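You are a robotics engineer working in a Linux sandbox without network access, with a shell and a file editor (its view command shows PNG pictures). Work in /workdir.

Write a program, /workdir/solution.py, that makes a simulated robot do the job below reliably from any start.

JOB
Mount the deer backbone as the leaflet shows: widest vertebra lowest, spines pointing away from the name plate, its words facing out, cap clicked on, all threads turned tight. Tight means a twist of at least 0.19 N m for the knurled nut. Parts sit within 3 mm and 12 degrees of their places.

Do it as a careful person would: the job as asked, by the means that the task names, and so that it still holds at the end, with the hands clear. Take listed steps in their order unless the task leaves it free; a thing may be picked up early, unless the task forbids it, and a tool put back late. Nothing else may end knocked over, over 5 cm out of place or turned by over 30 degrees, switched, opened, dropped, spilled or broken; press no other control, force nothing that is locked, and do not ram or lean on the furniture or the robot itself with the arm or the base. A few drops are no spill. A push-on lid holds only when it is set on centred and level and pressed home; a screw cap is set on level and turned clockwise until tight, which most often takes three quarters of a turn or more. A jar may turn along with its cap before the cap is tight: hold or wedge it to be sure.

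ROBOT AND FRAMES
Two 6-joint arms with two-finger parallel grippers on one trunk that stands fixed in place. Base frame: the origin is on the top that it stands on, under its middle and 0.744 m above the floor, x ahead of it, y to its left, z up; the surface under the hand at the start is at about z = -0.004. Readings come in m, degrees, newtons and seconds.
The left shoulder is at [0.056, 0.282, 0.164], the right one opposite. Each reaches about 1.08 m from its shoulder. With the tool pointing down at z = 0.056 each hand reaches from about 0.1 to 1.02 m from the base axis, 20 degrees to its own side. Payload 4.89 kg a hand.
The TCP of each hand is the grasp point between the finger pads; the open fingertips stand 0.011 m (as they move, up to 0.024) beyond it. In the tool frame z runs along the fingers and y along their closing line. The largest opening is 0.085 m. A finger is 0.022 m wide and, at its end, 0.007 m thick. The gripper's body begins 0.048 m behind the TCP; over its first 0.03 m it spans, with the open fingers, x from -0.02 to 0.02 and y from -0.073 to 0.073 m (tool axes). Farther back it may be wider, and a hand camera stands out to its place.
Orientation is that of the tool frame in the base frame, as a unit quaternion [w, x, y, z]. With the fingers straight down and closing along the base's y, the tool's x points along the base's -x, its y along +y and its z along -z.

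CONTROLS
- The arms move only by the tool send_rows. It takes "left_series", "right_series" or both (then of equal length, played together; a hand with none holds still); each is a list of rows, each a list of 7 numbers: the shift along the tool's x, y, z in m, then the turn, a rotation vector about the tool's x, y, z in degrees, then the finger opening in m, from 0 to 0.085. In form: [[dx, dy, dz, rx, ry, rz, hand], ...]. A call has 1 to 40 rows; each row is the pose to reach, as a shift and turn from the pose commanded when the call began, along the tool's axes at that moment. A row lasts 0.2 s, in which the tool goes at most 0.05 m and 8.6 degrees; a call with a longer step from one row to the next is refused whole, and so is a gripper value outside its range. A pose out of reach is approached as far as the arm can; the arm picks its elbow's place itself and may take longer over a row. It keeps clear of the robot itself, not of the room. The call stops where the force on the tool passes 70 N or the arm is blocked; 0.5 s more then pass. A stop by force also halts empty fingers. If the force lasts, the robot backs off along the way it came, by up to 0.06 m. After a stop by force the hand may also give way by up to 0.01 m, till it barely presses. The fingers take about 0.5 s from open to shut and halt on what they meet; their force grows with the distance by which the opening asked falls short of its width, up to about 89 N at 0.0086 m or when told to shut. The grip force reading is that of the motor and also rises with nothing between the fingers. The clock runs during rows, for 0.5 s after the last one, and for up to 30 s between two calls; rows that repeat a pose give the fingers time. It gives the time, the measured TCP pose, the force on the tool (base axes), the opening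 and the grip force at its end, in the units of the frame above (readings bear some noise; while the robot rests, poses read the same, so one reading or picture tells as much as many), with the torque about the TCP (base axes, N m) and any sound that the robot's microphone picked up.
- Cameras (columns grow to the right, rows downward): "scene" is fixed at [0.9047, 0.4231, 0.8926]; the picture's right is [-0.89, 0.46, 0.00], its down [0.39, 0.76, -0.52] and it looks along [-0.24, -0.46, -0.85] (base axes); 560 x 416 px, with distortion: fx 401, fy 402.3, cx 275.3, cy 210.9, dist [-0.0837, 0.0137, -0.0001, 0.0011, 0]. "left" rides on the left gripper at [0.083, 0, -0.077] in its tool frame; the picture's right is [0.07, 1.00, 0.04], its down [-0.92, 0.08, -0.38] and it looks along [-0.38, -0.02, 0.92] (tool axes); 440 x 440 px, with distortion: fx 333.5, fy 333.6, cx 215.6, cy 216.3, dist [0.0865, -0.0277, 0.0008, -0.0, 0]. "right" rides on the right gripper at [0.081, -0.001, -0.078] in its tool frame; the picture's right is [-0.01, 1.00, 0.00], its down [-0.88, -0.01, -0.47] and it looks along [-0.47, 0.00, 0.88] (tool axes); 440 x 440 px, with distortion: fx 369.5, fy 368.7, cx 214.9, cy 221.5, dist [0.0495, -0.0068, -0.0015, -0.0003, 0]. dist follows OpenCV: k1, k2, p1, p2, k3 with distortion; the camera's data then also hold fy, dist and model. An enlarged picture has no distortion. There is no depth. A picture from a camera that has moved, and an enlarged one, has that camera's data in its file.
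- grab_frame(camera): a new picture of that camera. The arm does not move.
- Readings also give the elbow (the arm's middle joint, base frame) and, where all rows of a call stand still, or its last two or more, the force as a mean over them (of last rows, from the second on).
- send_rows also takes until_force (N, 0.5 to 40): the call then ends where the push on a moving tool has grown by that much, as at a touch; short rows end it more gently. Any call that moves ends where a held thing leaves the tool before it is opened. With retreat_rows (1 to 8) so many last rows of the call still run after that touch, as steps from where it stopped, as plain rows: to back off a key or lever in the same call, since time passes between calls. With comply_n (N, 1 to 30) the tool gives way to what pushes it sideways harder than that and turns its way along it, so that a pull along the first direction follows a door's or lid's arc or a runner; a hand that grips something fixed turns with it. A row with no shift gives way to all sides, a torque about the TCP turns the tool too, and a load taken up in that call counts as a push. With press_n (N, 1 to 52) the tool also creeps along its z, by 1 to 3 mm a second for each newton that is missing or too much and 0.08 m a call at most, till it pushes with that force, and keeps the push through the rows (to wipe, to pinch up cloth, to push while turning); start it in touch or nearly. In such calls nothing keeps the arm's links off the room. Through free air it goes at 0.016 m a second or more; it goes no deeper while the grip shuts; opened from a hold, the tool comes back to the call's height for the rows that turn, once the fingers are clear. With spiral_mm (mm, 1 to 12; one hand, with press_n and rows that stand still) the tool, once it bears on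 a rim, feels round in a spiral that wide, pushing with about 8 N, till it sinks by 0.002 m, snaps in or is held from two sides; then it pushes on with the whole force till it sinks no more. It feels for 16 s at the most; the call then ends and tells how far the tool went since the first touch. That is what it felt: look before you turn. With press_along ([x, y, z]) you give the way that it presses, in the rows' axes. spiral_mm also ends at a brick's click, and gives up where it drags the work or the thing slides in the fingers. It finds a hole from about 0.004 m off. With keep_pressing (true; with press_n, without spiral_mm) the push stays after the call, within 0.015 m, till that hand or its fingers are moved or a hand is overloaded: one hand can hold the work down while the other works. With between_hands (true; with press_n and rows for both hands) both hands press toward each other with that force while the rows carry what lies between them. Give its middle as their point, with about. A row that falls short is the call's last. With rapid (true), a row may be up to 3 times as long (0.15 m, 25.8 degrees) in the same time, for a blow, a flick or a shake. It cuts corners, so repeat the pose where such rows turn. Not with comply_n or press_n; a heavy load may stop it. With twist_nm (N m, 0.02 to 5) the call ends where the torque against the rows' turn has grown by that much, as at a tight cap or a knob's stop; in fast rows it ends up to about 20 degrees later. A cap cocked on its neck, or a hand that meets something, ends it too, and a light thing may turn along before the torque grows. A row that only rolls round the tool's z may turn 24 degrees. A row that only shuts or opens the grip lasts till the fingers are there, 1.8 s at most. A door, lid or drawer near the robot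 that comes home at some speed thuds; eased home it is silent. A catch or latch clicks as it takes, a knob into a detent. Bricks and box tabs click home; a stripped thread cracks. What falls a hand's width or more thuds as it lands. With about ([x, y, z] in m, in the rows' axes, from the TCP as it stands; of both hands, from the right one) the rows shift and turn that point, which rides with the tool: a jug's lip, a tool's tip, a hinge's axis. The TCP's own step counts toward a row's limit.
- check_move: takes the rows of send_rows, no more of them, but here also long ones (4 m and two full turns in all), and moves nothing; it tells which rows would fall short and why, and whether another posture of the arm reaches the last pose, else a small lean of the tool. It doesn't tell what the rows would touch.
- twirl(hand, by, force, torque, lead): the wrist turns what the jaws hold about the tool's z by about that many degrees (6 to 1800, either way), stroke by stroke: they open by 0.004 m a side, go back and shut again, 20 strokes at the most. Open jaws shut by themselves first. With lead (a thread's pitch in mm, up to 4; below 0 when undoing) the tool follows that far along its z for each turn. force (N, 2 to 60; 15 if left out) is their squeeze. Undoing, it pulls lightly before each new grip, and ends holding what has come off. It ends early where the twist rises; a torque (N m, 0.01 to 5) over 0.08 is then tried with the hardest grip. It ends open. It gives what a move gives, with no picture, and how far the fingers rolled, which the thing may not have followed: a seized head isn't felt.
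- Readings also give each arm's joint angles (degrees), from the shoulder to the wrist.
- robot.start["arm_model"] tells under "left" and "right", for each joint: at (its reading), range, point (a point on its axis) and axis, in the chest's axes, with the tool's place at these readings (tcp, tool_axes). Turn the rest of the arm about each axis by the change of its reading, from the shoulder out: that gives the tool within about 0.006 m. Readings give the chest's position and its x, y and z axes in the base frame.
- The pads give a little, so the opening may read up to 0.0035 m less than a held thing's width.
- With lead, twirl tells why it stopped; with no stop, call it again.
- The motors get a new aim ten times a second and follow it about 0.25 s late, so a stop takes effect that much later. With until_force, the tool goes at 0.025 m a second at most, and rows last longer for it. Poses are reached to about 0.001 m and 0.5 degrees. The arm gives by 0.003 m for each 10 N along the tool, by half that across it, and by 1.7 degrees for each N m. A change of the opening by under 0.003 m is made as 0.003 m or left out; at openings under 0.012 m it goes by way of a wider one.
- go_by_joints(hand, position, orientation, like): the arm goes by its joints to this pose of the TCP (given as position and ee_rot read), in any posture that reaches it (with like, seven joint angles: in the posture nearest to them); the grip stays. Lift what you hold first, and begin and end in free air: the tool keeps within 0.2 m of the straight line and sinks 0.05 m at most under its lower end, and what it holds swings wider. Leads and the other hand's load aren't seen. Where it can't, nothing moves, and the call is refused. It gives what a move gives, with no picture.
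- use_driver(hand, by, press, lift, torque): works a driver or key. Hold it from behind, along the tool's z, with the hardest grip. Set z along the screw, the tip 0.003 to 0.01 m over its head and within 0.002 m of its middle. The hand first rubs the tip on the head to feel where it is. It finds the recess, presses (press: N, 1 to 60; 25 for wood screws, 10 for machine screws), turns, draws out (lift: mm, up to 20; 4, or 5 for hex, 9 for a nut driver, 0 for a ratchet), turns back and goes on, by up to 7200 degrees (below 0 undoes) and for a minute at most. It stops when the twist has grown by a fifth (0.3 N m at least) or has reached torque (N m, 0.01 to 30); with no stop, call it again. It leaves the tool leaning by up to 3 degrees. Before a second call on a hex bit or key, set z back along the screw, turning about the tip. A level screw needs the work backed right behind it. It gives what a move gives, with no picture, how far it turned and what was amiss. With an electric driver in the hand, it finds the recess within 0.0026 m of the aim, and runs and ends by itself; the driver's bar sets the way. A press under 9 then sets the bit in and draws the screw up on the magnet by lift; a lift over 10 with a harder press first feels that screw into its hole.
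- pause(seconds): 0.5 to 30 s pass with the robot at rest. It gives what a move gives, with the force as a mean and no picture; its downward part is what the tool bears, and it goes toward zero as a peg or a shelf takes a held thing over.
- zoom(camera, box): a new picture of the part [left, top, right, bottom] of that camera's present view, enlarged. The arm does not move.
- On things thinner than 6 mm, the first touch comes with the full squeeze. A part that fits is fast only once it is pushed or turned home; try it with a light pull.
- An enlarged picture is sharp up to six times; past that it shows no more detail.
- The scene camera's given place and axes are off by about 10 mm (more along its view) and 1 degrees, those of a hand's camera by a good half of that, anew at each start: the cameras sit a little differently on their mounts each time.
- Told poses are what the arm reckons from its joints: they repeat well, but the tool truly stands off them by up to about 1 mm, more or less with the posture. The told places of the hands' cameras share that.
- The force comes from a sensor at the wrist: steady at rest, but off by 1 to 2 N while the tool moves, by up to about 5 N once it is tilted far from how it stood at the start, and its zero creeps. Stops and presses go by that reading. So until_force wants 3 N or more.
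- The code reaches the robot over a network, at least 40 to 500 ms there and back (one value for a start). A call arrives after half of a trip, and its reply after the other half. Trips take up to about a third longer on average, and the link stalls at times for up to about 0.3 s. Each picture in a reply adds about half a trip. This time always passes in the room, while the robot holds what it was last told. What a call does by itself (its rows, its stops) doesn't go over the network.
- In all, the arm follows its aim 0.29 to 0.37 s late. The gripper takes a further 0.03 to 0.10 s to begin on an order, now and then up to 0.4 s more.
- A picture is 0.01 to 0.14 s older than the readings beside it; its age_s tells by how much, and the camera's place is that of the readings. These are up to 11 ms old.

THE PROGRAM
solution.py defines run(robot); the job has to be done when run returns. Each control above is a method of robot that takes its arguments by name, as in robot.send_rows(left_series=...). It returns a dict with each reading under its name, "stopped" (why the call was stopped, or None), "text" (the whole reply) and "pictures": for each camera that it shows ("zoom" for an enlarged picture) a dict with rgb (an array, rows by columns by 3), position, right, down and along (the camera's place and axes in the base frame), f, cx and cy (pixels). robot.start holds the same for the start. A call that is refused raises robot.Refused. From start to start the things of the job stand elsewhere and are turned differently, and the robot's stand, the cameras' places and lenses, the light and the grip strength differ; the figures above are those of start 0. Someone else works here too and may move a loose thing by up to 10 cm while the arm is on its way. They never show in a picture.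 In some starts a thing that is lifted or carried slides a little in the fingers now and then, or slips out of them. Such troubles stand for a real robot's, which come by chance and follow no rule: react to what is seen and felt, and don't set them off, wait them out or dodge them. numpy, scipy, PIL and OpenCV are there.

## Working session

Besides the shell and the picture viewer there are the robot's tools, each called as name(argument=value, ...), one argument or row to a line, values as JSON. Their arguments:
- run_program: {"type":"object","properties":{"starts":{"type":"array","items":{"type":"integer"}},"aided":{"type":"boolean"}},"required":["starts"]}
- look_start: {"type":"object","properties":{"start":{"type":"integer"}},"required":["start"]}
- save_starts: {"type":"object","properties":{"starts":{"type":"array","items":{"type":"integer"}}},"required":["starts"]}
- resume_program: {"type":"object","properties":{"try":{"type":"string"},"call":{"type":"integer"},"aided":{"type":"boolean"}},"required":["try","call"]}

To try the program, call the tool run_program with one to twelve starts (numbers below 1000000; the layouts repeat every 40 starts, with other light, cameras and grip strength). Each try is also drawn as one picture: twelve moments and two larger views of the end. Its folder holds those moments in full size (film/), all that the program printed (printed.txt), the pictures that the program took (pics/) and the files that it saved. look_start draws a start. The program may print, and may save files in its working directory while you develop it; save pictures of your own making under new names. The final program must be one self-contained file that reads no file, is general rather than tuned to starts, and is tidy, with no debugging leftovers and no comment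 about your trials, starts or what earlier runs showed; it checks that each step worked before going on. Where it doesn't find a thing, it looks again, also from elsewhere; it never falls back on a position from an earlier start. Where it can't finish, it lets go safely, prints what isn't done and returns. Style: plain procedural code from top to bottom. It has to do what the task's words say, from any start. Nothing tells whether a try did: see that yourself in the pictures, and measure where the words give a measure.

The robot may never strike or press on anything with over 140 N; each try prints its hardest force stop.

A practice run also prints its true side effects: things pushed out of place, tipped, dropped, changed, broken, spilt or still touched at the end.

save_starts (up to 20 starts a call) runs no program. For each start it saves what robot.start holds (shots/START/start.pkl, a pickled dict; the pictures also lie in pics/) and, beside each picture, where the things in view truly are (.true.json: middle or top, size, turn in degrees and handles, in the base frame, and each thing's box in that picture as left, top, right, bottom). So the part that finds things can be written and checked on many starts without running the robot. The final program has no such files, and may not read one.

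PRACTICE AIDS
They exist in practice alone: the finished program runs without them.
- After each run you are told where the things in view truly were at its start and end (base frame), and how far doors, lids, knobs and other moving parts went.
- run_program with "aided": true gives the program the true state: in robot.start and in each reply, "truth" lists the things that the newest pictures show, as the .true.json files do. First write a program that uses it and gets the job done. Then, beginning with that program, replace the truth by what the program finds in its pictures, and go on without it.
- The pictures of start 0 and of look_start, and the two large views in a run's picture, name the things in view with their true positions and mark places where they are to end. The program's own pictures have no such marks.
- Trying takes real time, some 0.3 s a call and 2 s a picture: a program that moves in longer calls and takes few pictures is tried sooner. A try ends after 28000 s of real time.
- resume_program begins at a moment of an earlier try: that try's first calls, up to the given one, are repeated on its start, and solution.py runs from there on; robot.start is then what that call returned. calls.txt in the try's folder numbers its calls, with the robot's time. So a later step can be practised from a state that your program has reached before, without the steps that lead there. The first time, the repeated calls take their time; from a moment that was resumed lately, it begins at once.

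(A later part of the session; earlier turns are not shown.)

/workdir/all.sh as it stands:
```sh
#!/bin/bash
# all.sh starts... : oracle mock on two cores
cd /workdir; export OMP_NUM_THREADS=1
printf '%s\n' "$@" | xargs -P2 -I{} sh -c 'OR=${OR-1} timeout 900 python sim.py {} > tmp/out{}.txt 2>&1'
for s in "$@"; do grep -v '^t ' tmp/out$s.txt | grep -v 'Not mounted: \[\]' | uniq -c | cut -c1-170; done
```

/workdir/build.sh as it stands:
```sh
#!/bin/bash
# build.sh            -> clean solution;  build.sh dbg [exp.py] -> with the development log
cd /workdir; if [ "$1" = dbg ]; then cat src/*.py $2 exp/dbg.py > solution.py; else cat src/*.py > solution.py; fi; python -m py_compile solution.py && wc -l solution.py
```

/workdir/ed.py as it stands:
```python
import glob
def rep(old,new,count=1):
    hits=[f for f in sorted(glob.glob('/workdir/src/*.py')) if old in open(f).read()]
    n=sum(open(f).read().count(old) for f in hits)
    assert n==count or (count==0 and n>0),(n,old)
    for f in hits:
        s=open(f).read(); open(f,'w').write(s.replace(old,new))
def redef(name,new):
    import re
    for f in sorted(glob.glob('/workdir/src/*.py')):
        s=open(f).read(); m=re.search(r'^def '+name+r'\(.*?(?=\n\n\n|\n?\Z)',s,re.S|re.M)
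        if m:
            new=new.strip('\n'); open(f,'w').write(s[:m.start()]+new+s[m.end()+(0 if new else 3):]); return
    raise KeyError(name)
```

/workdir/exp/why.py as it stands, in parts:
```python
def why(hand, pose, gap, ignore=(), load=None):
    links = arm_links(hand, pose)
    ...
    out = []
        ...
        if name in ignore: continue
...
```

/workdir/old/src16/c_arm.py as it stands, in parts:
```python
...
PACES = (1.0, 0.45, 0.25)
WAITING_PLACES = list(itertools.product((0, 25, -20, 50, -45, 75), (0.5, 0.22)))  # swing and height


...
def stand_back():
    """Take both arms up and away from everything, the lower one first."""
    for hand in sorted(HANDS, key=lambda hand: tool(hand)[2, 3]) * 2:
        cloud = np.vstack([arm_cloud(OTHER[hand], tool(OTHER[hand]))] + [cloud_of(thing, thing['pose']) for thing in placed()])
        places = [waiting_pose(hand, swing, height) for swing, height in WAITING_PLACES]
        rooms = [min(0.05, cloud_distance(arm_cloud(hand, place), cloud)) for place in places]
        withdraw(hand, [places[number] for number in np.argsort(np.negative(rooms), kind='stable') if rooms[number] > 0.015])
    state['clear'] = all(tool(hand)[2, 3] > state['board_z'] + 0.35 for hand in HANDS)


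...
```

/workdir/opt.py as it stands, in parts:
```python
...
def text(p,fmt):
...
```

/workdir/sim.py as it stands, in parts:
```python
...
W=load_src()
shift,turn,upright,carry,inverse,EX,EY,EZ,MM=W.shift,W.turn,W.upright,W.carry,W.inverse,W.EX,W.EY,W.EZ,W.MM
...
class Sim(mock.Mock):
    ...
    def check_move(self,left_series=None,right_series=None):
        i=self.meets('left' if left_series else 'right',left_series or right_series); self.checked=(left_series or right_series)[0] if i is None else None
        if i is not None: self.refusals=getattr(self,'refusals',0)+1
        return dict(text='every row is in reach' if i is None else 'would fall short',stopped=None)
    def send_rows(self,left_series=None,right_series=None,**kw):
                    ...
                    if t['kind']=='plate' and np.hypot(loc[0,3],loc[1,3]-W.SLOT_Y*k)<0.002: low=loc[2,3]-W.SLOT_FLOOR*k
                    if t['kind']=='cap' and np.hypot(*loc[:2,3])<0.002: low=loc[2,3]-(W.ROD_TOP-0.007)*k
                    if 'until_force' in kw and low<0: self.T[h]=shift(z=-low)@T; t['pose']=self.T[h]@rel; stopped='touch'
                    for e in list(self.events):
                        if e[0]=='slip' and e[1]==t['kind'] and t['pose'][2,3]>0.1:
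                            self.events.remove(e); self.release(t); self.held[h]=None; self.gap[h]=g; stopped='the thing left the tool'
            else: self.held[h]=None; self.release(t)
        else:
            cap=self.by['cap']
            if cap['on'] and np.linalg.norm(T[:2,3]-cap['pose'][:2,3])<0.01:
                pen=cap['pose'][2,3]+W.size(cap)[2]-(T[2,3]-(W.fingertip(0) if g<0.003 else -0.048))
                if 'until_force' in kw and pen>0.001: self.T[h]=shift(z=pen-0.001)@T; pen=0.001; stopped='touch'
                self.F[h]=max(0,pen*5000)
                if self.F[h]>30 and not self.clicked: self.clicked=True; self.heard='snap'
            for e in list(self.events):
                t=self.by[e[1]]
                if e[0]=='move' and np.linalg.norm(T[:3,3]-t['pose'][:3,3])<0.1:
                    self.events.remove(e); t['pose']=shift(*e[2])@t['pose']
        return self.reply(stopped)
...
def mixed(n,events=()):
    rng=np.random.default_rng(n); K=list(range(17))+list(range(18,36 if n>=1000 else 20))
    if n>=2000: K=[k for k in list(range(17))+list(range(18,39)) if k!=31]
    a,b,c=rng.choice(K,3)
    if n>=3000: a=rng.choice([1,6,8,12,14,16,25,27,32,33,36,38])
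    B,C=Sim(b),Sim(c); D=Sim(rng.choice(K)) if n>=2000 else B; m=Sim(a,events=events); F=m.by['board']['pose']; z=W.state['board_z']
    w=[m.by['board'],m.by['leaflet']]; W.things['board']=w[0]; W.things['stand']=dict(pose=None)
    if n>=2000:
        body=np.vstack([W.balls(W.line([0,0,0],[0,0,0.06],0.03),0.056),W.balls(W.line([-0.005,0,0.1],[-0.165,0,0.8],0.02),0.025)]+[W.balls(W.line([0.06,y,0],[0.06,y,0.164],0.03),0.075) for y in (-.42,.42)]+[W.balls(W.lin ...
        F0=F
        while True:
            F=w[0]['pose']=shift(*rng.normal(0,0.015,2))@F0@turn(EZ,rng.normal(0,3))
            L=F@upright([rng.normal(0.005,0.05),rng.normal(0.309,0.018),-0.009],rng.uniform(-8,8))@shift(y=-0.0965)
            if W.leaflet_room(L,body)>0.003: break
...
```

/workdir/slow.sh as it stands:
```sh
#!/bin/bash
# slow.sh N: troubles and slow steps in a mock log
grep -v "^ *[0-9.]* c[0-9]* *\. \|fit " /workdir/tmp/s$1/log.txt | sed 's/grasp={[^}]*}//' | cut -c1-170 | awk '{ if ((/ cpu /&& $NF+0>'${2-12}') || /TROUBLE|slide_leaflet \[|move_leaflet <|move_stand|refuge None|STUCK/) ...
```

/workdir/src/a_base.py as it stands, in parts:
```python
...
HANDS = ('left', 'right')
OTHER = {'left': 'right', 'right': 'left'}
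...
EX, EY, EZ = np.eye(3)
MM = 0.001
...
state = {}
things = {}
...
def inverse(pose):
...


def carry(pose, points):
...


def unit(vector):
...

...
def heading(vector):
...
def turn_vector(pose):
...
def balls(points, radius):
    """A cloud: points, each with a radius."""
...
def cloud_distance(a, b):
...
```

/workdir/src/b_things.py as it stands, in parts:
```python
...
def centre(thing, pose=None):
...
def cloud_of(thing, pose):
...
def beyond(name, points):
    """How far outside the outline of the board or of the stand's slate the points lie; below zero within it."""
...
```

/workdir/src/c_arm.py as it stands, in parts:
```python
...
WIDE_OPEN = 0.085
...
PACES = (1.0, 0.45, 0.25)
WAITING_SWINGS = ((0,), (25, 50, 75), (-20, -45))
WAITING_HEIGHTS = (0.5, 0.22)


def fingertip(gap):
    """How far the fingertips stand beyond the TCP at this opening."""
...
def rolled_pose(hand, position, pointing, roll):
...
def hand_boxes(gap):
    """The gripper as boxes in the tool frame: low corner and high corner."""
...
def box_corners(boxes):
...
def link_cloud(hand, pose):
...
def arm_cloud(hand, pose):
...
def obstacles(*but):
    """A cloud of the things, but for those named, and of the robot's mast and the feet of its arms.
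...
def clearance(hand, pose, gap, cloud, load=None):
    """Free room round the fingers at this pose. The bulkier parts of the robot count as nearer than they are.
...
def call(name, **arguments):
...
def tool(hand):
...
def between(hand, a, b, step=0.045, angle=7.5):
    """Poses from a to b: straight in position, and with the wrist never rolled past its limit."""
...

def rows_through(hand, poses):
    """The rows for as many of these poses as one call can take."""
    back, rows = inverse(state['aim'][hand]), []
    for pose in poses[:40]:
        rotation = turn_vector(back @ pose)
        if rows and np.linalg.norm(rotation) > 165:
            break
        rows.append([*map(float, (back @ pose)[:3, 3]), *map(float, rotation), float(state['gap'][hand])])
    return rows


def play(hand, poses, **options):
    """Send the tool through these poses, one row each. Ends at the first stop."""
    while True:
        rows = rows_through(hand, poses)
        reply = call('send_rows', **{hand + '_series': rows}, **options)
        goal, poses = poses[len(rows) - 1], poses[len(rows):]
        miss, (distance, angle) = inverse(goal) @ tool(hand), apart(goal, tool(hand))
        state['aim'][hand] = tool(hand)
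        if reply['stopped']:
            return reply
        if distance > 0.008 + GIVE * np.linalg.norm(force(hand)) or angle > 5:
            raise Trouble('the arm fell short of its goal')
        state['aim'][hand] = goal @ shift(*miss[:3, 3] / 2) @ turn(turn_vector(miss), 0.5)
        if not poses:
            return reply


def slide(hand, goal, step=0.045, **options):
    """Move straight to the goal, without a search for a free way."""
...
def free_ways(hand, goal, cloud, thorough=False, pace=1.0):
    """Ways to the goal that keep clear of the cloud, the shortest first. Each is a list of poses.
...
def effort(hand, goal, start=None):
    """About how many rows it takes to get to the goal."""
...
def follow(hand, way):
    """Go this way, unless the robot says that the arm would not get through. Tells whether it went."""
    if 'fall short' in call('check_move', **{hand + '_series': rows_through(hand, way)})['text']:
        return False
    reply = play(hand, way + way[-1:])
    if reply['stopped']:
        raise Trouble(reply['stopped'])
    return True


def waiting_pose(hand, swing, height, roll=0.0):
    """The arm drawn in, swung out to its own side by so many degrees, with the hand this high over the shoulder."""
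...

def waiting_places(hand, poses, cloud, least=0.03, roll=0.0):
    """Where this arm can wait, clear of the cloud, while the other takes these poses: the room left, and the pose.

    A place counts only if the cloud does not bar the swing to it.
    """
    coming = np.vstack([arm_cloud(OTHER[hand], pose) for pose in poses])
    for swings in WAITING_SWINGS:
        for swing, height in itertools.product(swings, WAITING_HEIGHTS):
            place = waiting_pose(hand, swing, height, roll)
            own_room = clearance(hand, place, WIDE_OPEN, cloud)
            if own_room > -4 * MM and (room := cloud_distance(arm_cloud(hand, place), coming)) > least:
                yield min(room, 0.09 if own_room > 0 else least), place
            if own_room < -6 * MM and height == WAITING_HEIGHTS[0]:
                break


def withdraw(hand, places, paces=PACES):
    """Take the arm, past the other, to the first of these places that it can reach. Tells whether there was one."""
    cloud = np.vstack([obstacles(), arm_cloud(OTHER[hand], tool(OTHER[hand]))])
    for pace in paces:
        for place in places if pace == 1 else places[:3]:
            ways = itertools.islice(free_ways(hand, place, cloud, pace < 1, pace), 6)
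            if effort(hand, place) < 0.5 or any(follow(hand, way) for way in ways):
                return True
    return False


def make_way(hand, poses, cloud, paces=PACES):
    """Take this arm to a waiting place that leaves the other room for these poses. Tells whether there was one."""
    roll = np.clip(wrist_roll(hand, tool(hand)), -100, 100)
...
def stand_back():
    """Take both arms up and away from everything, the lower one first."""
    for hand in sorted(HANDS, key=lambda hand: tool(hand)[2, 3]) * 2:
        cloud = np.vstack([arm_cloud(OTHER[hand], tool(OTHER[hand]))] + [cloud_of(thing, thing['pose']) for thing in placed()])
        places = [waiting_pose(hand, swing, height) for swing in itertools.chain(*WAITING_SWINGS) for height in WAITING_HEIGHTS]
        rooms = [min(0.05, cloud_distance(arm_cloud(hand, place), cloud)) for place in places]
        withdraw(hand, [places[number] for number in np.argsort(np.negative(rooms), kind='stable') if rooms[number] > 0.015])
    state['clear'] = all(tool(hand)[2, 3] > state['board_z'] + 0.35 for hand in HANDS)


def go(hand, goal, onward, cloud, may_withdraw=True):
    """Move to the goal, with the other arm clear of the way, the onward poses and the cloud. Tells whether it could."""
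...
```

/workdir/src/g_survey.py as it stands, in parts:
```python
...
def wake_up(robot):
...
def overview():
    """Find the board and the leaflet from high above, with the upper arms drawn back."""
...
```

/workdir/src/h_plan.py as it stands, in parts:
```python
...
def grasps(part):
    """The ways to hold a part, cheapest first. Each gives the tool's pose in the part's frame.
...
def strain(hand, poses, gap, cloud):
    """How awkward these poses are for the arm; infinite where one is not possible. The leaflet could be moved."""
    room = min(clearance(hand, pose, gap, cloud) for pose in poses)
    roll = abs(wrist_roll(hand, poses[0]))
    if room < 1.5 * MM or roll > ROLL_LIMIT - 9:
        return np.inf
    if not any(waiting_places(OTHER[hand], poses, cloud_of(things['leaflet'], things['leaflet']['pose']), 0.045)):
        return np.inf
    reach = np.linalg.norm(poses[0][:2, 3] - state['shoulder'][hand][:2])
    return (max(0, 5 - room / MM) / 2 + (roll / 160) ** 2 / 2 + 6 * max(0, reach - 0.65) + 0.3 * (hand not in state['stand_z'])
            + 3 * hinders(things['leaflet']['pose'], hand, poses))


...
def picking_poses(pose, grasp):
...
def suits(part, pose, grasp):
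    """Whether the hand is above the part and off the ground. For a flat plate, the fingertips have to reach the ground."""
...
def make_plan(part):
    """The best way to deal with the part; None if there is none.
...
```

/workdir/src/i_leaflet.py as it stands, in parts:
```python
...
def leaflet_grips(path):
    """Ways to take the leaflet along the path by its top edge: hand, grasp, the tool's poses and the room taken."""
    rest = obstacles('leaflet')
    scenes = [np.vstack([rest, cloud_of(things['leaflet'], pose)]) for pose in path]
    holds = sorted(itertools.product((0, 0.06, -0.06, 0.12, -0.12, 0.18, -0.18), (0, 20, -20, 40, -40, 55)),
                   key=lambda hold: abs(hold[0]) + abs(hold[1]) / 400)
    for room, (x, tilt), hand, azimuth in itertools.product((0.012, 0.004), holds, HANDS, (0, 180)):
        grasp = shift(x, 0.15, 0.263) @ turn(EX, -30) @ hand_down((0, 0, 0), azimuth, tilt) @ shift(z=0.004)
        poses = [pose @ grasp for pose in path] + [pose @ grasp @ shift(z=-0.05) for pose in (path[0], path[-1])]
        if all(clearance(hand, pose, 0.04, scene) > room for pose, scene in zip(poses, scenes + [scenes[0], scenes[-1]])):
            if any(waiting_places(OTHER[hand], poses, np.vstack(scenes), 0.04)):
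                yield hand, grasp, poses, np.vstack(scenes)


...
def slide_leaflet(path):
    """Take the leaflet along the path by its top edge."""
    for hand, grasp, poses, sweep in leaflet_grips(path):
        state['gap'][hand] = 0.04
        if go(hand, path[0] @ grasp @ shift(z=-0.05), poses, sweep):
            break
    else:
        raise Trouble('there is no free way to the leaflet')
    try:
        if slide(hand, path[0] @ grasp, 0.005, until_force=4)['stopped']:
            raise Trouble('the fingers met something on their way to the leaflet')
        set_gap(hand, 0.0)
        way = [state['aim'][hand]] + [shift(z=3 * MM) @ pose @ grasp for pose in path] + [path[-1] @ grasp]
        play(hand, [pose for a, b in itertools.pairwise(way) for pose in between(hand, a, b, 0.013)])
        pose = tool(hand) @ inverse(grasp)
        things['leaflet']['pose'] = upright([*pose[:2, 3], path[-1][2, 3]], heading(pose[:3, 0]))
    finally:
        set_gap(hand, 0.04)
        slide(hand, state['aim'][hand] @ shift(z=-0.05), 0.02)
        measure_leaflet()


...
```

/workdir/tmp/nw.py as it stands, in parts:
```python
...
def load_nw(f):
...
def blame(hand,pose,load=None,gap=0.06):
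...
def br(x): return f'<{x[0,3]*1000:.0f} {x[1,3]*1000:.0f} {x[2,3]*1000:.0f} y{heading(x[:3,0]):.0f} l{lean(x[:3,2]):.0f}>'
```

```bash
cd /workdir && export OMP_NUM_THREADS=1; cat > tmp/e1.py <<'EOF'
from ed import *
rep("""WAITING_SWINGS = ((0,), (25, 50, 75), (-20, -45))
WAITING_HEIGHTS = (0.5, 0.22)
""", """WAITING_PLACES = list(itertools.product((0, 25, -20, 50, -45, 75), (0.5, 0.22)))  # swing and height
""")
rep("for swing in itertools.chain(*WAITING_SWINGS) for height in WAITING_HEIGHTS]", "for swing, height in WAITING_PLACES]")
redef('waiting_places', '''
def waiting_places(hand, poses, cloud, least=0.03, roll=0.0):
    """Where this arm can swing to and wait, clear of the cloud, while the other takes these poses: the room left, and the pose."""
    coming = np.vstack([arm_cloud(OTHER[hand], pose) for pose in poses])
    for swing, height in WAITING_PLACES:
        place = waiting_pose(hand, swing, height, roll)
        room = cloud_distance(arm_cloud(hand, place), coming)
        if room > least and (own_room := clearance(hand, place, WIDE_OPEN, cloud)) > -4 * MM:
            if all(clearance(hand, waiting_pose(hand, passing, 0.5), WIDE_OPEN, cloud) > 0 for passing in range(15, swing, 8)):
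                yield min(room, 0.09 if own_room > 0 else least), place
''')
redef('withdraw', '''
def withdraw(hand, places, paces=PACES):
    """Take the arm, past the other, to the first of these places that it can reach. Tells whether there was one."""
    other = arm_cloud(OTHER[hand], tool(OTHER[hand]))
    least = min(0.024, cloud_distance(arm_cloud(hand, tool(hand)), other) - 2 * MM)
    for pace in paces:
        for place in places if pace == 1 else places[:3]:
            ways = (way for way in free_ways(hand, place, np.vstack([obstacles(), other]), pace < 1, pace)
                    if all(cloud_distance(arm_cloud(hand, pose), other) > least for pose in way[::-2]))
            if effort(hand, place) < 0.5 or any(follow(hand, way) for way in itertools.islice(ways, 6)):
                return True
    return False
''')
redef('rows_through', '''
def rows_through(hand, poses):
    """The rows for these poses. Past half a turn, their rotation vectors keep growing."""
    back, rows, rotation = inverse(state['aim'][hand]), [], np.zeros(3)
    for pose in poses:
        short = turn_vector(back @ pose)
        rotation = short if np.linalg.norm(short - rotation) < 180 else short - 360 * unit(short)
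        rows.append([*map(float, (back @ pose)[:3, 3]), *map(float, rotation), float(state['gap'][hand])])
    return rows
''')
rep("""        rows = rows_through(hand, poses)
""", """        rows = list(itertools.takewhile(lambda row: np.linalg.norm(row[3:6]) < 165, rows_through(hand, poses[:40])))
""")
rep("""    if 'fall short' in call('check_move', **{hand + '_series': rows_through(hand, way)})['text']:""",
"""    samples = way[::-int(np.ceil(len(way) / 40))][::-1]
    if 'fall short' in call('check_move', **{hand + '_series': rows_through(hand, samples)})['text']:""")
rep("""    scenes = [np.vstack([rest, cloud_of(things['leaflet'], pose)]) for pose in path]
""", """    sheets = [cloud_of(things['leaflet'], pose) for pose in path]
    scenes, sweep = [np.vstack([rest, sheet]) for sheet in sheets], np.vstack([rest, *sheets])
""")
rep("poses, np.vstack(scenes), 0.04)", "poses, sweep, 0.04)")
rep("poses, np.vstack(scenes)", "poses, sweep")
EOF
PYTHONPATH=. python tmp/e1.py && ./build.sh; cat > tmp/t7.py <<'EOF'
exec(open('/workdir/tmp/nw.py').read())
load_nw(sys.argv[1]); part=things[sys.argv[2]]; pose=part['pose']; print(br(pose),'axis',heading(pose[:3,2]),'beyond',beyond('board',centre(part)))
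cloud=obstacles(part['name'],'leaflet'); import collections
for hand in HANDS:
    C=collections.Counter()
    for g in grasps(part):
        if not suits(part,pose,g): continue
        P=picking_poses(pose,g); room=min(clearance(hand,p,g['gap'],np.vstack([cloud,cloud_of(part,pose)])) for p in P)
        if room<0.0015: C['reach' if room==-1 else 'room '+blame(hand,P[0],None,g['gap']).split(':')[0]]+=1; continue
        come=np.vstack([arm_cloud(hand,p) for p in P])
        C[str([int(1000*cloud_distance(arm_cloud(OTHER[hand],waiting_pose(OTHER[hand],sw,0.5)),come)) for sw in (-90,-70,-45,-20,0,25,50,75,100,125,150)])+br(P[0])]+=1
    print(hand); [print('  ',k,v) for k,v in C.items()]
t=time.time(); p=make_plan(part); print(p and (p['hand'],p['cost'],'rest' in p),time.time()-t)
EOF
python tmp/t7.py tmp/s3014/noway558.pkl cap
```

```text
2409 solution.py
<197 329 -3 y167 l90> axis 77.33547830546858 beyond 0.015914628636120032
left
   reach 28
right
   [18, 18, 18, 17, -8, -58, -71, -65, -37, 9, 18]<199 339 18 y-58 l180> 2
   room other 12
   [21, 21, 21, 11, -12, -57, -72, -69, -37, 1, 18]<198 342 18 y-73 l180> 2
   [15, 15, 15, 14, -10, -58, -72, -69, -40, 5, 15]<197 342 18 y-58 l180> 2
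   [18, 18, 18, 12, -2, -59, -73, -68, -39, 2, 18]<197 341 18 y-43 l180> 1
   [17, 17, 17, 11, -12, -57, -72, -69, -51, -37, -8]<198 342 18 y107 l180> 2
   [19, 19, 19, 9, -13, -56, -73, -72, -40, -1, 16]<197 345 18 y-73 l180> 2
   [12, 12, 12, 12, -11, -57, -75, -72, -43, 2, 12]<196 344 18 y-58 l180> 2
   [15, 15, 15, 10, -5, -60, -76, -71, -41, 0, 15]<194 343 18 y-43 l180> 1
   [17, 17, 17, 9, -13, -56, -74, -72, -50, -39, -10]<197 345 18 y107 l180> 2
None 0.5333118438720703
```

```bash
cd /workdir && export OMP_NUM_THREADS=1; grep -n "link_cloud" src/*.py; cat > tmp/e1.py <<'EOF'
from ed import *
redef('arm_cloud', '''
def arm_cloud(hand, pose):
    """The arm and its open hand, but for the top of its foot, which stays where it is."""
    return np.vstack([link_cloud(hand, pose)[3:], balls(carry(pose, box_corners(hand_boxes(WIDE_OPEN))), 0.012)])
''')
EOF
PYTHONPATH=. python tmp/e1.py; python tmp/t7.py tmp/s3014/noway558.pkl cap | tail -4
cat > exp/x42.py <<'EOF'


def run(robot):
    wake_up(robot)
    overview()
    def check(hand, way, label):
        samples = way[::-int(np.ceil(len(way) / 40))][::-1]
        rows = rows_through(hand, samples)
        d = [int(1000 * cloud_distance(arm_cloud(hand, p), arm_cloud(OTHER[hand], tool(OTHER[hand])))) for p in samples]
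        try: text = call('check_move', **{hand + '_series': rows})['text']
        except Trouble as e: text = str(e)
        print(label, len(way), len(rows), 'maxrot', round(max(np.linalg.norm(r[3:6]) for r in rows)), 'min d', min(d), [(i + 1, x) for i, x in enumerate(d) if x < 45][:4], text[:160])
    withdraw('left', [waiting_pose('left', 0, 0.5, -160)])
    for pace in (1, 0.25):
        for goal in (waiting_pose('left', 40, 0.3, 160), rolled_pose('left', np.array([0.6, 0.3, 0.4]), unit(np.array([0.5, 0.4, -1])), 160),
                     rolled_pose('left', np.array([0.4, 0.5, 0.4]), unit(np.array([-0.5, 0.6, -1])), 165)):
            for way in itertools.islice(free_ways('left', goal, obstacles(), False, pace), 0, 20, 19):
                check('left', way, f'pace {pace}')
    p = tool('right')[:3, 3]
    check('left', between('left', state['aim']['left'], rolled_pose('left', p + [0, 0.1, 0], -EZ, 160)), 'hit')
    print(withdraw('left', [rolled_pose('left', np.array([0.4, 0.5, 0.4]), unit(np.array([-0.5, 0.6, -1])), 165)]))
EOF
./build.sh dbg exp/x42.py
```

```text
src/c_arm.py:97:def link_cloud(hand, pose):
src/c_arm.py:102:    return np.vstack([link_cloud(hand, pose), balls(carry(pose, box_corners(hand_boxes(WIDE_OPEN))), 0.012)])
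src/f_find.py:86:    for *point, radius in np.vstack([obstacles(*things)] + [link_cloud(hand, tool(hand)) for hand in HANDS]):
   [61, 54, 40, 17, -11, -57, -75, -72, -43, 3, 28]<196 344 18 y-58 l180> 2
   [59, 50, 33, 12, -5, -60, -76, -71, -41, 0, 28]<194 343 18 y-43 l180> 1
   [62, 50, 31, 9, -13, -56, -74, -72, -50, -39, -10]<197 345 18 y107 l180> 2
None 0.5359699726104736
2556 solution.py
```

run_program(
  starts=[0],
  aided=true,
)

```text
start 0: the program ran to its end; ended at 37 s after 23 calls; force stops 0; side effects: none; picture: runs/043_start0/film.png
truly, at the start (base frame, m): slate specimen stand middle [0.494, -0.058, 0.131], turned -166.0 degrees; loin vertebra middle [0.609, -0.375, 0.019], turned 121.0 degrees; cork disc middle [0.585, 0.167, 0.015], turned 105.0 degrees; loin vertebra middle [0.707, -0.226, 0.019], turned 108.0 degrees; cork disc middle [0.57, 0.23, 0.015], turned 111.0 degrees; loin vertebra middle [0.512, -0.251, 0.018], turned -163.0 degrees; cork disc middle [0.558, 0.292, 0.015], turned 118.0 degrees; loin vertebra middle [0.687, -0.443, 0.018], turned -63.0 degrees; cork disc middle [0.518, 0.152, 0.015], turned 113.0 degrees; loin vertebra middle [0.647, 0.023, 0.017], turned -45.0 degrees; cork disc middle [0.509, 0.216, 0.015], turned -83.0 degrees; loin vertebra middle [0.393, 0.023, 0.017], turned 158.0 degrees; name plate middle [0.619, 0.08, 0.02], turned -74.0 degrees; knurled nut middle [0.417, 0.126, 0.012], turned -91.0 degrees; acorn cap middle [0.436, 0.294, 0.012], turned 168.0 degrees; backbone project board middle [0.532, -0.071, 0.005], turned 103.0 degrees
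truly, at the end (base frame, m): slate specimen stand middle [0.494, -0.058, 0.131], turned -166.0 degrees; loin vertebra middle [0.609, -0.375, 0.019], turned 121.0 degrees; cork disc middle [0.585, 0.167, 0.015], turned 105.0 degrees; loin vertebra middle [0.707, -0.226, 0.019], turned 108.0 degrees; cork disc middle [0.57, 0.23, 0.015], turned 111.0 degrees; loin vertebra middle [0.512, -0.251, 0.018], turned -163.0 degrees; cork disc middle [0.558, 0.292, 0.015], turned 118.0 degrees; loin vertebra middle [0.687, -0.443, 0.018], turned -63.0 degrees; cork disc middle [0.518, 0.152, 0.015], turned 113.0 degrees; loin vertebra middle [0.647, 0.023, 0.017], turned -45.0 degrees; cork disc middle [0.509, 0.216, 0.015], turned -83.0 degrees; loin vertebra middle [0.393, 0.023, 0.017], turned 158.0 degrees; name plate middle [0.619, 0.08, 0.02], turned -74.0 degrees; knurled nut middle [0.417, 0.126, 0.012], turned -91.0 degrees; acorn cap middle [0.436, 0.294, 0.012], turned 168.0 degrees
pace 1 38 38 maxrot 280 min d 359 [] every row is in reach
pace 1 40 40 maxrot 280 min d 359 [] every row is in reach
pace 1 45 23 maxrot 312 min d 314 [] every row is in reach
pace 1 47 24 maxrot 312 min d 315 [] every row is in reach
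pace 1 47 24 maxrot 304 min d 356 [] every row is in reach
pace 1 49 25 maxrot 304 min d 356 [] every row is in reach
pace 0.25 150 38 maxrot 280 min d 359 [] every row is in reach
pace 0.25 152 38 maxrot 280 min d 359 [] every row is in reach
pace 0.25 138 35 maxrot 320 min d 324 [] every row is in reach
pace 0.25 141 36 maxrot 317 min d 331 [] every row is in reach
pace 0.25 182 37 maxrot 304 min d 356 [] every row is in reach
pace 0.25 184 37 maxrot 304 min d 356 [] every row is in reach
hit 54 27 maxrot 354 min d -19 [(21, 42), (22, 15), (23, -5), (24, -3)] left hand would fall short: row 24, 25, 26, 27 (row 24: joint 3 at its end (1 is at the shoulder); short by 0.013 m and 9.0 degrees; no clear posture reaches th
True
t 36.7 calls 23 views 2 cpu 9
```

```bash
cd /workdir && export OMP_NUM_THREADS=1; cat > tmp/e1.py <<'EOF'
from ed import *
rep("(0, 25, -20, 50, -45, 75)", "(0, 25, -20, 50, -45, 75, -70)")
EOF
PYTHONPATH=. python tmp/e1.py; python tmp/t7.py tmp/s3014/noway558.pkl cap | tail -1
python - <<'EOF'
s=open('/workdir/sim.py').read()
s=s.replace("    B,C=Sim(b),Sim(c);","    if b==27: b=26\n    B,C=Sim(b),Sim(c);")
s=s.replace("""            cap=self.by['cap']
""","""            cap=self.by['cap']
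            tips=carry(inverse(stand)@T,[[x,0,W.fingertip(0)] for x in (-.011,.011)]); tip=tips[tips[:,2].argmin()]
            if g<0.002 and 'until_force' in kw and (np.abs(tip[:2])<[0.072,0.053]).all() and tip[2]<W.SLATE_TOP*k:
                self.T[h]=shift(z=W.SLATE_TOP*k-tip[2])@T; stopped='touch'
""")
s=s.replace("self.checked=(left_series or right_series)[0] if i is None else None","self.checked=(left_series or right_series)[0] if i is None else None")
open('/workdir/sim.py','w').write(s)
EOF
./build.sh; ./all.sh 36 3014 2014 3019 3023 3020 3026 2005 38 > tmp/batch1.txt 2>&1; grep -v "SIM released\|MIX\|is mounted" tmp/batch1.txt
```

```text
('right', np.float64(15.21020892633952), True) 2.6863861083984375
2410 solution.py
      1   SIM leaflet at [0.04 6.27]
      1   SIM leaflet at [0.2  6.29]
      1   SIM leaflet at [0.11 3.51]
      1   SIM leaflet at [0.   0.03]
      1 START 36 sim time 881 calls 354 ref 3 cpu 88.0 on 14 leaflet [0.   0.03]
      1   SIM leaflet at [0.03 5.1 ]
      1   SIM leaflet at [0.04 5.13]
      1 Trouble: the fingers did not close on the cap properly
      1   SIM leaflet at [0.16 0.03]
      1   SIM leaflet at [0.16 5.18]
      1   SIM leaflet at [0.12 3.69]
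      1   SIM leaflet at [0.05 1.52]
      1   SIM leaflet at [0. 0.]
      1 START 3014 sim time 1061 calls 416 ref 0 cpu 140.5 on 14 leaflet [0. 0.]
      1   SIM leaflet at [0.06 0.04]
      1   SIM leaflet at [0.   0.04]
      1 START 2014 sim time 849 calls 346 ref 0 cpu 66.8 on 14 leaflet [0.   0.04]
      1   SIM leaflet at [0.16 0.01]
      1   SIM leaflet at [0.   0.01]
      1 START 3019 sim time 901 calls 357 ref 0 cpu 75.8 on 14 leaflet [0.   0.01]
      1   SIM leaflet at [0.09 0.89]
      1   SIM leaflet at [0.04 0.  ]
      1   SIM leaflet at [0.   0.03]
      1 START 3023 sim time 940 calls 376 ref 0 cpu 102.8 on 14 leaflet [0.   0.03]
      1 Trouble: there is no free way to the leaflet
      1 Trouble: there is no free way to the leaflet
      1 Trouble: there is no free way to the leaflet
      1   SIM stand turned to -87 [ 0.45 -0.07  0.01]
      1 START 3020 sim time 965 calls 383 ref 8 cpu 156.9 on 14 leaflet [0. 0.]
      1 START 3026 sim time 844 calls 340 ref 0 cpu 64.6 on 14 leaflet [0. 0.]
      1   SIM leaflet at [0.04 2.94]
      1   SIM leaflet at [0.   0.03]
      1 START 2005 sim time 847 calls 343 ref 0 cpu 55.5 on 14 leaflet [0.   0.03]
      1   SIM leaflet at [0.06 4.73]
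      1   SIM stand turned to -106 [ 0.4  -0.09  0.01]
      1   SIM leaflet at [0.   0.01]
      1 START 38 sim time 940 calls 367 ref 0 cpu 97.6 on 14 leaflet [0.   0.01]
```

```bash
cd /workdir && export OMP_NUM_THREADS=1; ./slow.sh 3020 12 14; ls tmp/s3020; f=tmp/s3020/$(ls tmp/s3020 | grep noway | head -1); cat tmp/t5.py; python tmp/t5.py $f | cut -c1-200 | head -30
```

```text
  168.4 c139     = leaflet_refuge None cpu 3.8
  338.0 c259   move_leaflet <446.5 -315.0 -2.0 y135.9 l0.0>
  338.0 c259     slide_leaflet [<289.0 -190.0 -2.0 y141.3 l0.0> <306.5 -203.9 -2.0 y140.7 l0.0> <324.0 -217.8 -2.0 y140.1 l0.0> <341.5 -231.7 -2.0 y139.5 l0.0> ..]
  344.3 c264       TROUBLE there is no free way to the leaflet
  344.3 c264     TROUBLE there is no free way to the leaflet
  344.3 c264   TROUBLE there is no free way to the leaflet
  439.9 c333   move_leaflet <446.5 -315.0 -2.0 y135.9 l0.0>
  439.9 c333     slide_leaflet [<289.0 -190.0 -2.0 y141.3 l0.0> <306.5 -203.9 -2.0 y140.7 l0.0> <324.0 -217.8 -2.0 y140.1 l0.0> <341.5 -231.7 -2.0 y139.5 l0.0> ..]
  442.6 c336       TROUBLE there is no free way to the leaflet
  442.6 c336     TROUBLE there is no free way to the leaflet
  442.6 c336   TROUBLE there is no free way to the leaflet
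  477.4 c356   = try_mounting None cpu 15.7
  577.9 c439   move_leaflet <446.5 -315.0 -2.0 y135.9 l0.0>
  577.9 c439     slide_leaflet [<289.0 -190.0 -2.0 y141.3 l0.0> <306.5 -203.9 -2.0 y140.7 l0.0> <324.0 -217.8 -2.0 y140.1 l0.0> <341.5 -231.7 -2.0 y139.5 l0.0> ..]
log.pkl
log.txt
noway264.pkl
noway336.pkl
noway439.pkl
exec(open('/workdir/tmp/nw.py').read())
exec('def top'+open('/workdir/tmp/lf.py').read().split('def top')[1])
ims=[]
for f in sys.argv[1:]:
    hand,goal,onward,cloud,*_=load_nw(f); o=OTHER[hand]; ld=state['load'][hand]
    print(f,hand,br(tool(hand)),'roll %.0f'%wrist_roll(hand,tool(hand)),blame(hand,tool(hand),ld),'->',br(goal),'roll %.0f'%wrist_roll(hand,goal),blame(hand,goal,ld),'other',br(tool(o)),blame(o,tool(o)))
    print(' places',[(round(r,3),br(p)) for r,p in waiting_places(o,[goal,*onward],cloud)])
    print(' right at swings',[(s,blame('right',waiting_pose('right',s,0.5))) for s in range(-50,80,10)])
    ims.append(top([(hand,goal),(o,tool(o))],label=f))
show(ims,min(3,len(ims)),0.9)
tmp/s3020/noway264.pkl left <296 192 384 y167 l180> roll -7 cap:96 -> <67 -227 292 y-62 l132> roll 139 fixed:7 other <36 -92 664 y-110 l180> cap:61
 places [(np.float64(0.041), '<36 -92 664 y-110 l180>')]
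 right at swings [(-50, 'cap:61'), (-40, 'cap:61'), (-30, 'cap:61'), (-20, 'cap:61'), (-10, 'cap:61'), (0, 'cap:61'), (10, 'leaflet:-8'), (20, 'leaflet:-19'), (30, 'leaflet:-24'), (40, 'leaflet:-28'),
```

View /workdir/tmp/m.png

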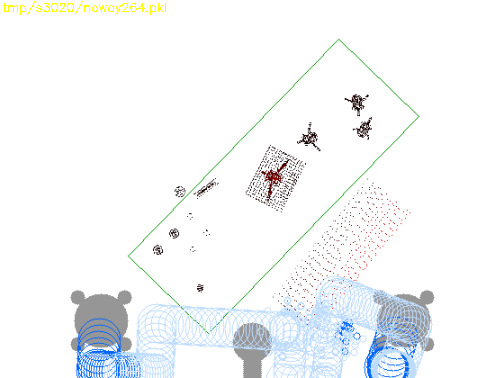

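```bash
cd /workdir && export OMP_NUM_THREADS=1; cat > tmp/e1.py <<'EOF'
from ed import *
rep("(0, 25, -20, 50, -45, 75, -70), (0.5, 0.22)))  #", "(0, 25, -20, 50, -45, 75), (0.5, 0.22))) + [(-70, 0.5)]  #")
rep("0.09 if own_room > 0 else least", "0.09 if own_room > 0 and swing > -50 else least")
rep("""        if all(clearance(hand, pose, 0.04, scene) > room for pose, scene in zip(poses, scenes + [scenes[0], scenes[-1]])):
""", """        if any(hand == earlier and np.abs(tried - poses[0]).max() < 0.04 for earlier, tried in things['leaflet']['failed']):
            continue
        if all(clearance(hand, pose, 0.04, scene) > room for pose, scene in zip(poses, scenes + [scenes[0], scenes[-1]])):
""")
rep("""        if go(hand, path[0] @ grasp @ shift(z=-0.05), poses, sweep):
            break
""", """        if go(hand, poses[0] @ shift(z=-0.05), poses, sweep):
            break
        things['leaflet']['failed'].append((hand, poses[0]))
""")
rep("if slide(hand, path[0] @ grasp, 0.005, until_force=4)", "if slide(hand, poses[0], 0.005, until_force=4)")
EOF
PYTHONPATH=. python tmp/e1.py; ./build.sh dbg; cp -r src old/src18; cat src/i_leaflet.py | sed -n 25,60p
```

```text
2538 solution.py
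             for place, depth in ((pose, 0.193), (pose @ turn(EX, 60), 0.302))]
    return min(np.min(rooms), beyond('board', carry(pose, line(-0.21 * EX, 0.21 * EX, 0.02))).min())


def leaflet_grips(path):
    """Ways to take the leaflet along the path by its top edge: hand, grasp, the tool's poses and the room taken."""
    rest = obstacles('leaflet')
    sheets = [cloud_of(things['leaflet'], pose) for pose in path]
    scenes, sweep = [np.vstack([rest, sheet]) for sheet in sheets], np.vstack([rest, *sheets])
    holds = sorted(itertools.product((0, 0.06, -0.06, 0.12, -0.12, 0.18, -0.18), (0, 20, -20, 40, -40, 55)),
                   key=lambda hold: abs(hold[0]) + abs(hold[1]) / 400)
    for room, (x, tilt), hand, azimuth in itertools.product((0.012, 0.004), holds, HANDS, (0, 180)):
        grasp = shift(x, 0.15, 0.263) @ turn(EX, -30) @ hand_down((0, 0, 0), azimuth, tilt) @ shift(z=0.004)
        poses = [pose @ grasp for pose in path] + [pose @ grasp @ shift(z=-0.05) for pose in (path[0], path[-1])]
        if any(hand == earlier and np.abs(tried - poses[0]).max() < 0.04 for earlier, tried in things['leaflet']['failed']):
            continue
        if all(clearance(hand, pose, 0.04, scene) > room for pose, scene in zip(poses, scenes + [scenes[0], scenes[-1]])):
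            if any(waiting_places(OTHER[hand], poses, sweep, 0.04)):
                yield hand, grasp, poses, sweep


def legs_of(path, most):
    """The path in at most so many legs, each as long as one grip serves; empty if that cannot be done."""
    if any(leaflet_grips(path)):
        return [path]
    if most == 1:
        return []
    last = bisect.bisect(range(2, len(path)), False, key=lambda count: not any(leaflet_grips(path[:count])))
    rest = legs_of(path[last:], most - 1) if last else []
    return rest and [path[:last + 1]] + rest


def leaflet_route(goal, most):
    """The legs of a free way to the goal: straight or, in several legs, along the board's edge. Empty if there is none."""
    start, cloud = things['leaflet']['pose'], obstacles('leaflet')
    paths = [leaflet_path(goal)] + [leaflet_path(by_board(start, gap), by_board(goal, gap), goal)
```

run_program(
  starts=[76,78,112,113],
)

```text
start 76: the program ran to its end; ended at 1328 s after 854 calls; force stops 0; side effects: none; picture: runs/044_start76/film.png
truly, at the start (base frame, m): slate specimen stand middle [0.256, 0.068, 0.127], turned -140.0 degrees; loin vertebra middle [0.689, -0.158, 0.016], turned -140.0 degrees; cork disc middle [0.372, 0.19, 0.012], turned 114.0 degrees; loin vertebra middle [0.683, -0.338, 0.015], turned -56.0 degrees; cork disc middle [0.333, 0.244, 0.012], turned -27.0 degrees; loin vertebra middle [0.572, -0.109, 0.015], turned -66.0 degrees; cork disc middle [0.29, 0.286, 0.012], turned -40.0 degrees; loin vertebra middle [0.447, -0.185, 0.014], turned 105.0 degrees; cork disc middle [0.319, 0.149, 0.012], turned 136.0 degrees; loin vertebra middle [0.777, -0.212, 0.014], turned -147.0 degrees; cork disc middle [0.283, 0.194, 0.012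], turned 112.0 degrees; loin vertebra middle [0.455, -0.041, 0.013], turned 172.0 degrees; name plate middle [0.443, 0.126, 0.017], turned 130.0 degrees; knurled nut middle [0.42, 0.069, 0.008], turned -120.0 degrees; acorn cap middle [0.205, 0.241, 0.008], turned 18.0 degrees; backbone leaflet middle [0.248, -0.29, 0.125], turned 125.0 degrees
truly, at the end (base frame, m): slate specimen stand middle [0.259, 0.07, 0.127], turned -139.0 degrees; loin vertebra middle [0.268, 0.06, 0.047], turned -141.0 degrees; cork disc middle [0.259, 0.071, 0.132], turned 79.0 degrees; loin vertebra middle [0.268, 0.059, 0.082], turned -143.0 degrees; cork disc middle [0.259, 0.071, 0.165], turned -73.0 degrees; loin vertebra middle [0.269, 0.059, 0.116], turned -139.0 degrees; cork disc middle [0.259, 0.071, 0.196], turned -41.0 degrees; loin vertebra middle [0.269, 0.059, 0.149], turned -140.0 degrees; cork disc middle [0.259, 0.07, 0.065], turned 56.0 degrees; loin vertebra middle [0.269, 0.058, 0.181], turned -139.0 degrees; cork disc middle [0.26, 0.07, 0.099], turned 113.0 degrees; loin vertebra middle [0.27, 0.058, 0.211], turned -139.0 degrees; name plate middle [0.231, 0.102, 0.039], turned -139.0 degrees; knurled nut middle [0.259, 0.07, 0.231], turned 162.0 degrees; acorn cap middle [0.259, 0.07, 0.253], turned -119.0 degrees; backbone leaflet middle [0.25, -0.288, 0.125], turned 125.0 degrees
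Trouble: the vertebra 6 is not where it was
The backbone is mounted.
t 1328.2 calls 854 views 221 cpu 246

start 78: the program ran to its end; ended at 1348 s after 759 calls; force stops 0; side effects: none; picture: runs/044_start78/film.png
truly, at the start (base frame, m): slate specimen stand middle [0.358, -0.093, 0.128], turned -46.0 degrees; loin vertebra middle [0.632, -0.411, 0.022], turned 177.0 degrees; cork disc middle [0.407, 0.149, 0.018], turned -51.0 degrees; loin vertebra middle [0.646, -0.168, 0.021], turned 118.0 degrees; cork disc middle [0.371, 0.198, 0.018], turned 122.0 degrees; loin vertebra middle [0.543, -0.204, 0.021], turned 37.0 degrees; cork disc middle [0.336, 0.244, 0.018], turned -64.0 degrees; loin vertebra middle [0.489, -0.307, 0.02], turned 115.0 degrees; cork disc middle [0.353, 0.108, 0.018], turned 133.0 degrees; loin vertebra middle [0.567, -0.089, 0.02], turned 121.0 degrees; cork disc middle [0.322, 0.162, 0.018], turned -70.0 degrees; loin vertebra middle [0.704, -0.343, 0.019], turned -170.0 degrees; name plate middle [0.438, 0.077, 0.023], turned -61.0 degrees; knurled nut middle [0.299, 0.069, 0.014], turned 173.0 degrees; acorn cap middle [0.229, 0.171, 0.015], turned 178.0 degrees; backbone project board middle [0.448, -0.085, 0.008], turned 126.0 degrees
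truly, at the end (base frame, m): slate specimen stand middle [0.396, -0.094, 0.128], turned -106.0 degrees; loin vertebra middle [0.409, -0.097, 0.052], turned -108.0 degrees; cork disc middle [0.396, -0.093, 0.102], turned -132.0 degrees; loin vertebra middle [0.409, -0.098, 0.085], turned -108.0 degrees; loin vertebra middle [0.41, -0.097, 0.117], turned -104.0 degrees; cork disc middle [0.397, -0.094, 0.194], turned -171.0 degrees; loin vertebra middle [0.411, -0.098, 0.149], turned -106.0 degrees; cork disc middle [0.396, -0.093, 0.069], turned 44.0 degrees; loin vertebra middle [0.411, -0.097, 0.179], turned -105.0 degrees; cork disc middle [0.396, -0.093, 0.133], turned -161.0 degrees; loin vertebra middle [0.411, -0.098, 0.209], turned -107.0 degrees; name plate middle [0.357, -0.083, 0.044], turned -107.0 degrees; knurled nut middle [0.396, -0.094, 0.227], turned -110.0 degrees; acorn cap middle [0.396, -0.094, 0.249], turned 133.0 degrees; backbone leaflet middle [0.182, -0.215, 0.132], turned 130.0 degrees; backbone project board middle [0.448, -0.085, 0.008], turned 126.0 degrees
The backbone is mounted.
t 1347.6 calls 759 views 223 cpu 281

start 112: the program ran to its end; ended at 474 s after 201 calls; force stops 0; side effects: none; picture: runs/044_start112/film.png
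truly, at the start (base frame, m): slate specimen stand middle [0.388, -0.015, 0.123], turned -56.0 degrees; loin vertebra middle [0.574, -0.072, 0.016], turned -9.0 degrees; cork disc middle [0.408, 0.219, 0.012], turned -47.0 degrees; loin vertebra middle [0.552, -0.318, 0.015], turned -35.0 degrees; cork disc middle [0.378, 0.27, 0.012], turned 142.0 degrees; loin vertebra middle [0.498, -0.162, 0.015], turned 21.0 degrees; cork disc middle [0.344, 0.323, 0.012], turned 135.0 degrees; loin vertebra middle [0.714, -0.199, 0.01], turned 121.0 degrees; cork disc middle [0.35, 0.186, 0.012], turned 127.0 degrees; loin vertebra middle [0.619, -0.258, 0.014], turned 6.0 degrees; cork disc middle [0.316, 0.236, 0.012], turned -31.0 degrees; loin vertebra middle [0.576, 0.073, 0.006], turned -25.0 degrees; name plate middle [0.468, 0.139, 0.016], turned -56.0 degrees; knurled nut middle [0.527, 0.024, 0.008], turned -90.0 degrees; backbone leaflet middle [0.216, -0.211, 0.125], turned 126.0 degrees; backbone project board middle [0.43, -0.019, 0.001], turned 122.0 degrees
truly, at the end (base frame, m): slate specimen stand middle [0.388, -0.015, 0.123], turned -56.0 degrees; loin vertebra middle [0.574, -0.072, 0.016], turned -9.0 degrees; cork disc middle [0.408, 0.219, 0.012], turned -47.0 degrees; loin vertebra middle [0.552, -0.318, 0.015], turned -35.0 degrees; cork disc middle [0.378, 0.27, 0.012], turned 142.0 degrees; loin vertebra middle [0.498, -0.162, 0.015], turned 21.0 degrees; cork disc middle [0.344, 0.323, 0.012], turned 135.0 degrees; loin vertebra middle [0.714, -0.199, 0.01], turned 121.0 degrees; cork disc middle [0.35, 0.186, 0.012], turned 127.0 degrees; loin vertebra middle [0.619, -0.258, 0.014], turned 6.0 degrees; cork disc middle [0.316, 0.236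, 0.012], turned -31.0 degrees; loin vertebra middle [0.576, 0.073, 0.006], turned -25.0 degrees; name plate middle [0.468, 0.139, 0.016], turned -56.0 degrees; knurled nut middle [0.527, 0.024, 0.008], turned -90.0 degrees; acorn cap middle [0.138, 0.317, 0.0], turned 27.0 degrees
Trouble: not found: cap
Not done: the vertebra 1 is not mounted; the cork disc 1 is not mounted; the vertebra 2 is not mounted; the cork disc 2 is not mounted; the vertebra 3 is not mounted; the cork disc 3 is not mounted; the vertebra 4 is not mounted; the cork disc 4 is not mounted; the vertebra 5 is not mounted; the cork disc 5 is not mounted; the vertebra 6 is not mounted; the nut is not mounted; the cap is not mounted; the name plate is not mounted; the nut is not tight; the cap has not clicked; the leaflet was not seen back in its place
t 473.7 calls 201 views 139 cpu 274

start 113: the program ran to its end; ended at 1711 s after 822 calls; force stops 0; side effects: none; picture: runs/044_start113/film.png
truly, at the start (base frame, m): slate specimen stand middle [0.434, -0.041, 0.132], turned 54.0 degrees; loin vertebra middle [0.685, -0.083, 0.019], turned 96.0 degrees; cork disc middle [0.324, 0.183, 0.015], turned 153.0 degrees; loin vertebra middle [0.699, -0.317, 0.019], turned -40.0 degrees; cork disc middle [0.278, 0.227, 0.015], turned 139.0 degrees; loin vertebra middle [0.537, -0.151, 0.018], turned 42.0 degrees; cork disc middle [0.222, 0.269, 0.015], turned -15.0 degrees; loin vertebra middle [0.305, -0.007, 0.018], turned 131.0 degrees; cork disc middle [0.279, 0.132, 0.015], turned -46.0 degrees; loin vertebra middle [0.777, -0.175, 0.017], turned -104.0 degrees; cork disc middle [0.228, 0.178, 0.015], turned 149.0 degrees; loin vertebra middle [0.366, -0.171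, 0.017], turned 158.0 degrees; name plate middle [0.403, 0.143, 0.02], turned -22.0 degrees; knurled nut middle [0.224, 0.046, 0.011], turned -69.0 degrees; acorn cap middle [0.189, 0.235, 0.012], turned -159.0 degrees; backbone leaflet middle [0.291, -0.312, 0.128], turned 144.0 degrees
truly, at the end (base frame, m): slate specimen stand middle [0.436, -0.041, 0.132], turned 54.0 degrees; loin vertebra middle [0.424, -0.032, 0.051], turned 54.0 degrees; cork disc middle [0.436, -0.041, 0.104], turned 130.0 degrees; loin vertebra middle [0.424, -0.032, 0.087], turned 53.0 degrees; cork disc middle [0.436, -0.041, 0.171], turned 109.0 degrees; loin vertebra middle [0.423, -0.032, 0.121], turned 54.0 degrees; cork disc middle [0.436, -0.041, 0.203], turned -42.0 degrees; loin vertebra middle [0.423, -0.031, 0.155], turned 52.0 degrees; cork disc middle [0.435, -0.041, 0.069], turned -65.0 degrees; loin vertebra middle [0.423, -0.031, 0.187], turned 54.0 degrees; cork disc middle [0.436, -0.041, 0.138], turned 121.0 degrees; loin vertebra middle [0.422, -0.03, 0.218], turned 53.0 degrees; name plate middle [0.47, -0.067, 0.043], turned 53.0 degrees; knurled nut middle [0.436, -0.041, 0.238], turned 134.0 degrees; acorn cap middle [0.436, -0.041, 0.261], turned -140.0 degrees; backbone leaflet middle [0.291, -0.312, 0.128], turned 144.0 degrees
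Trouble: the vertebra 3 has moved
Trouble: the vertebra 3 is not where it was
Trouble: stopped in row 3 (left hand): the held thing left the tool; the commanded pose is now the measured one
Trouble: the nut did not come along
The backbone is mounted.
t 1711.3 calls 822 views 224 cpu 373
```

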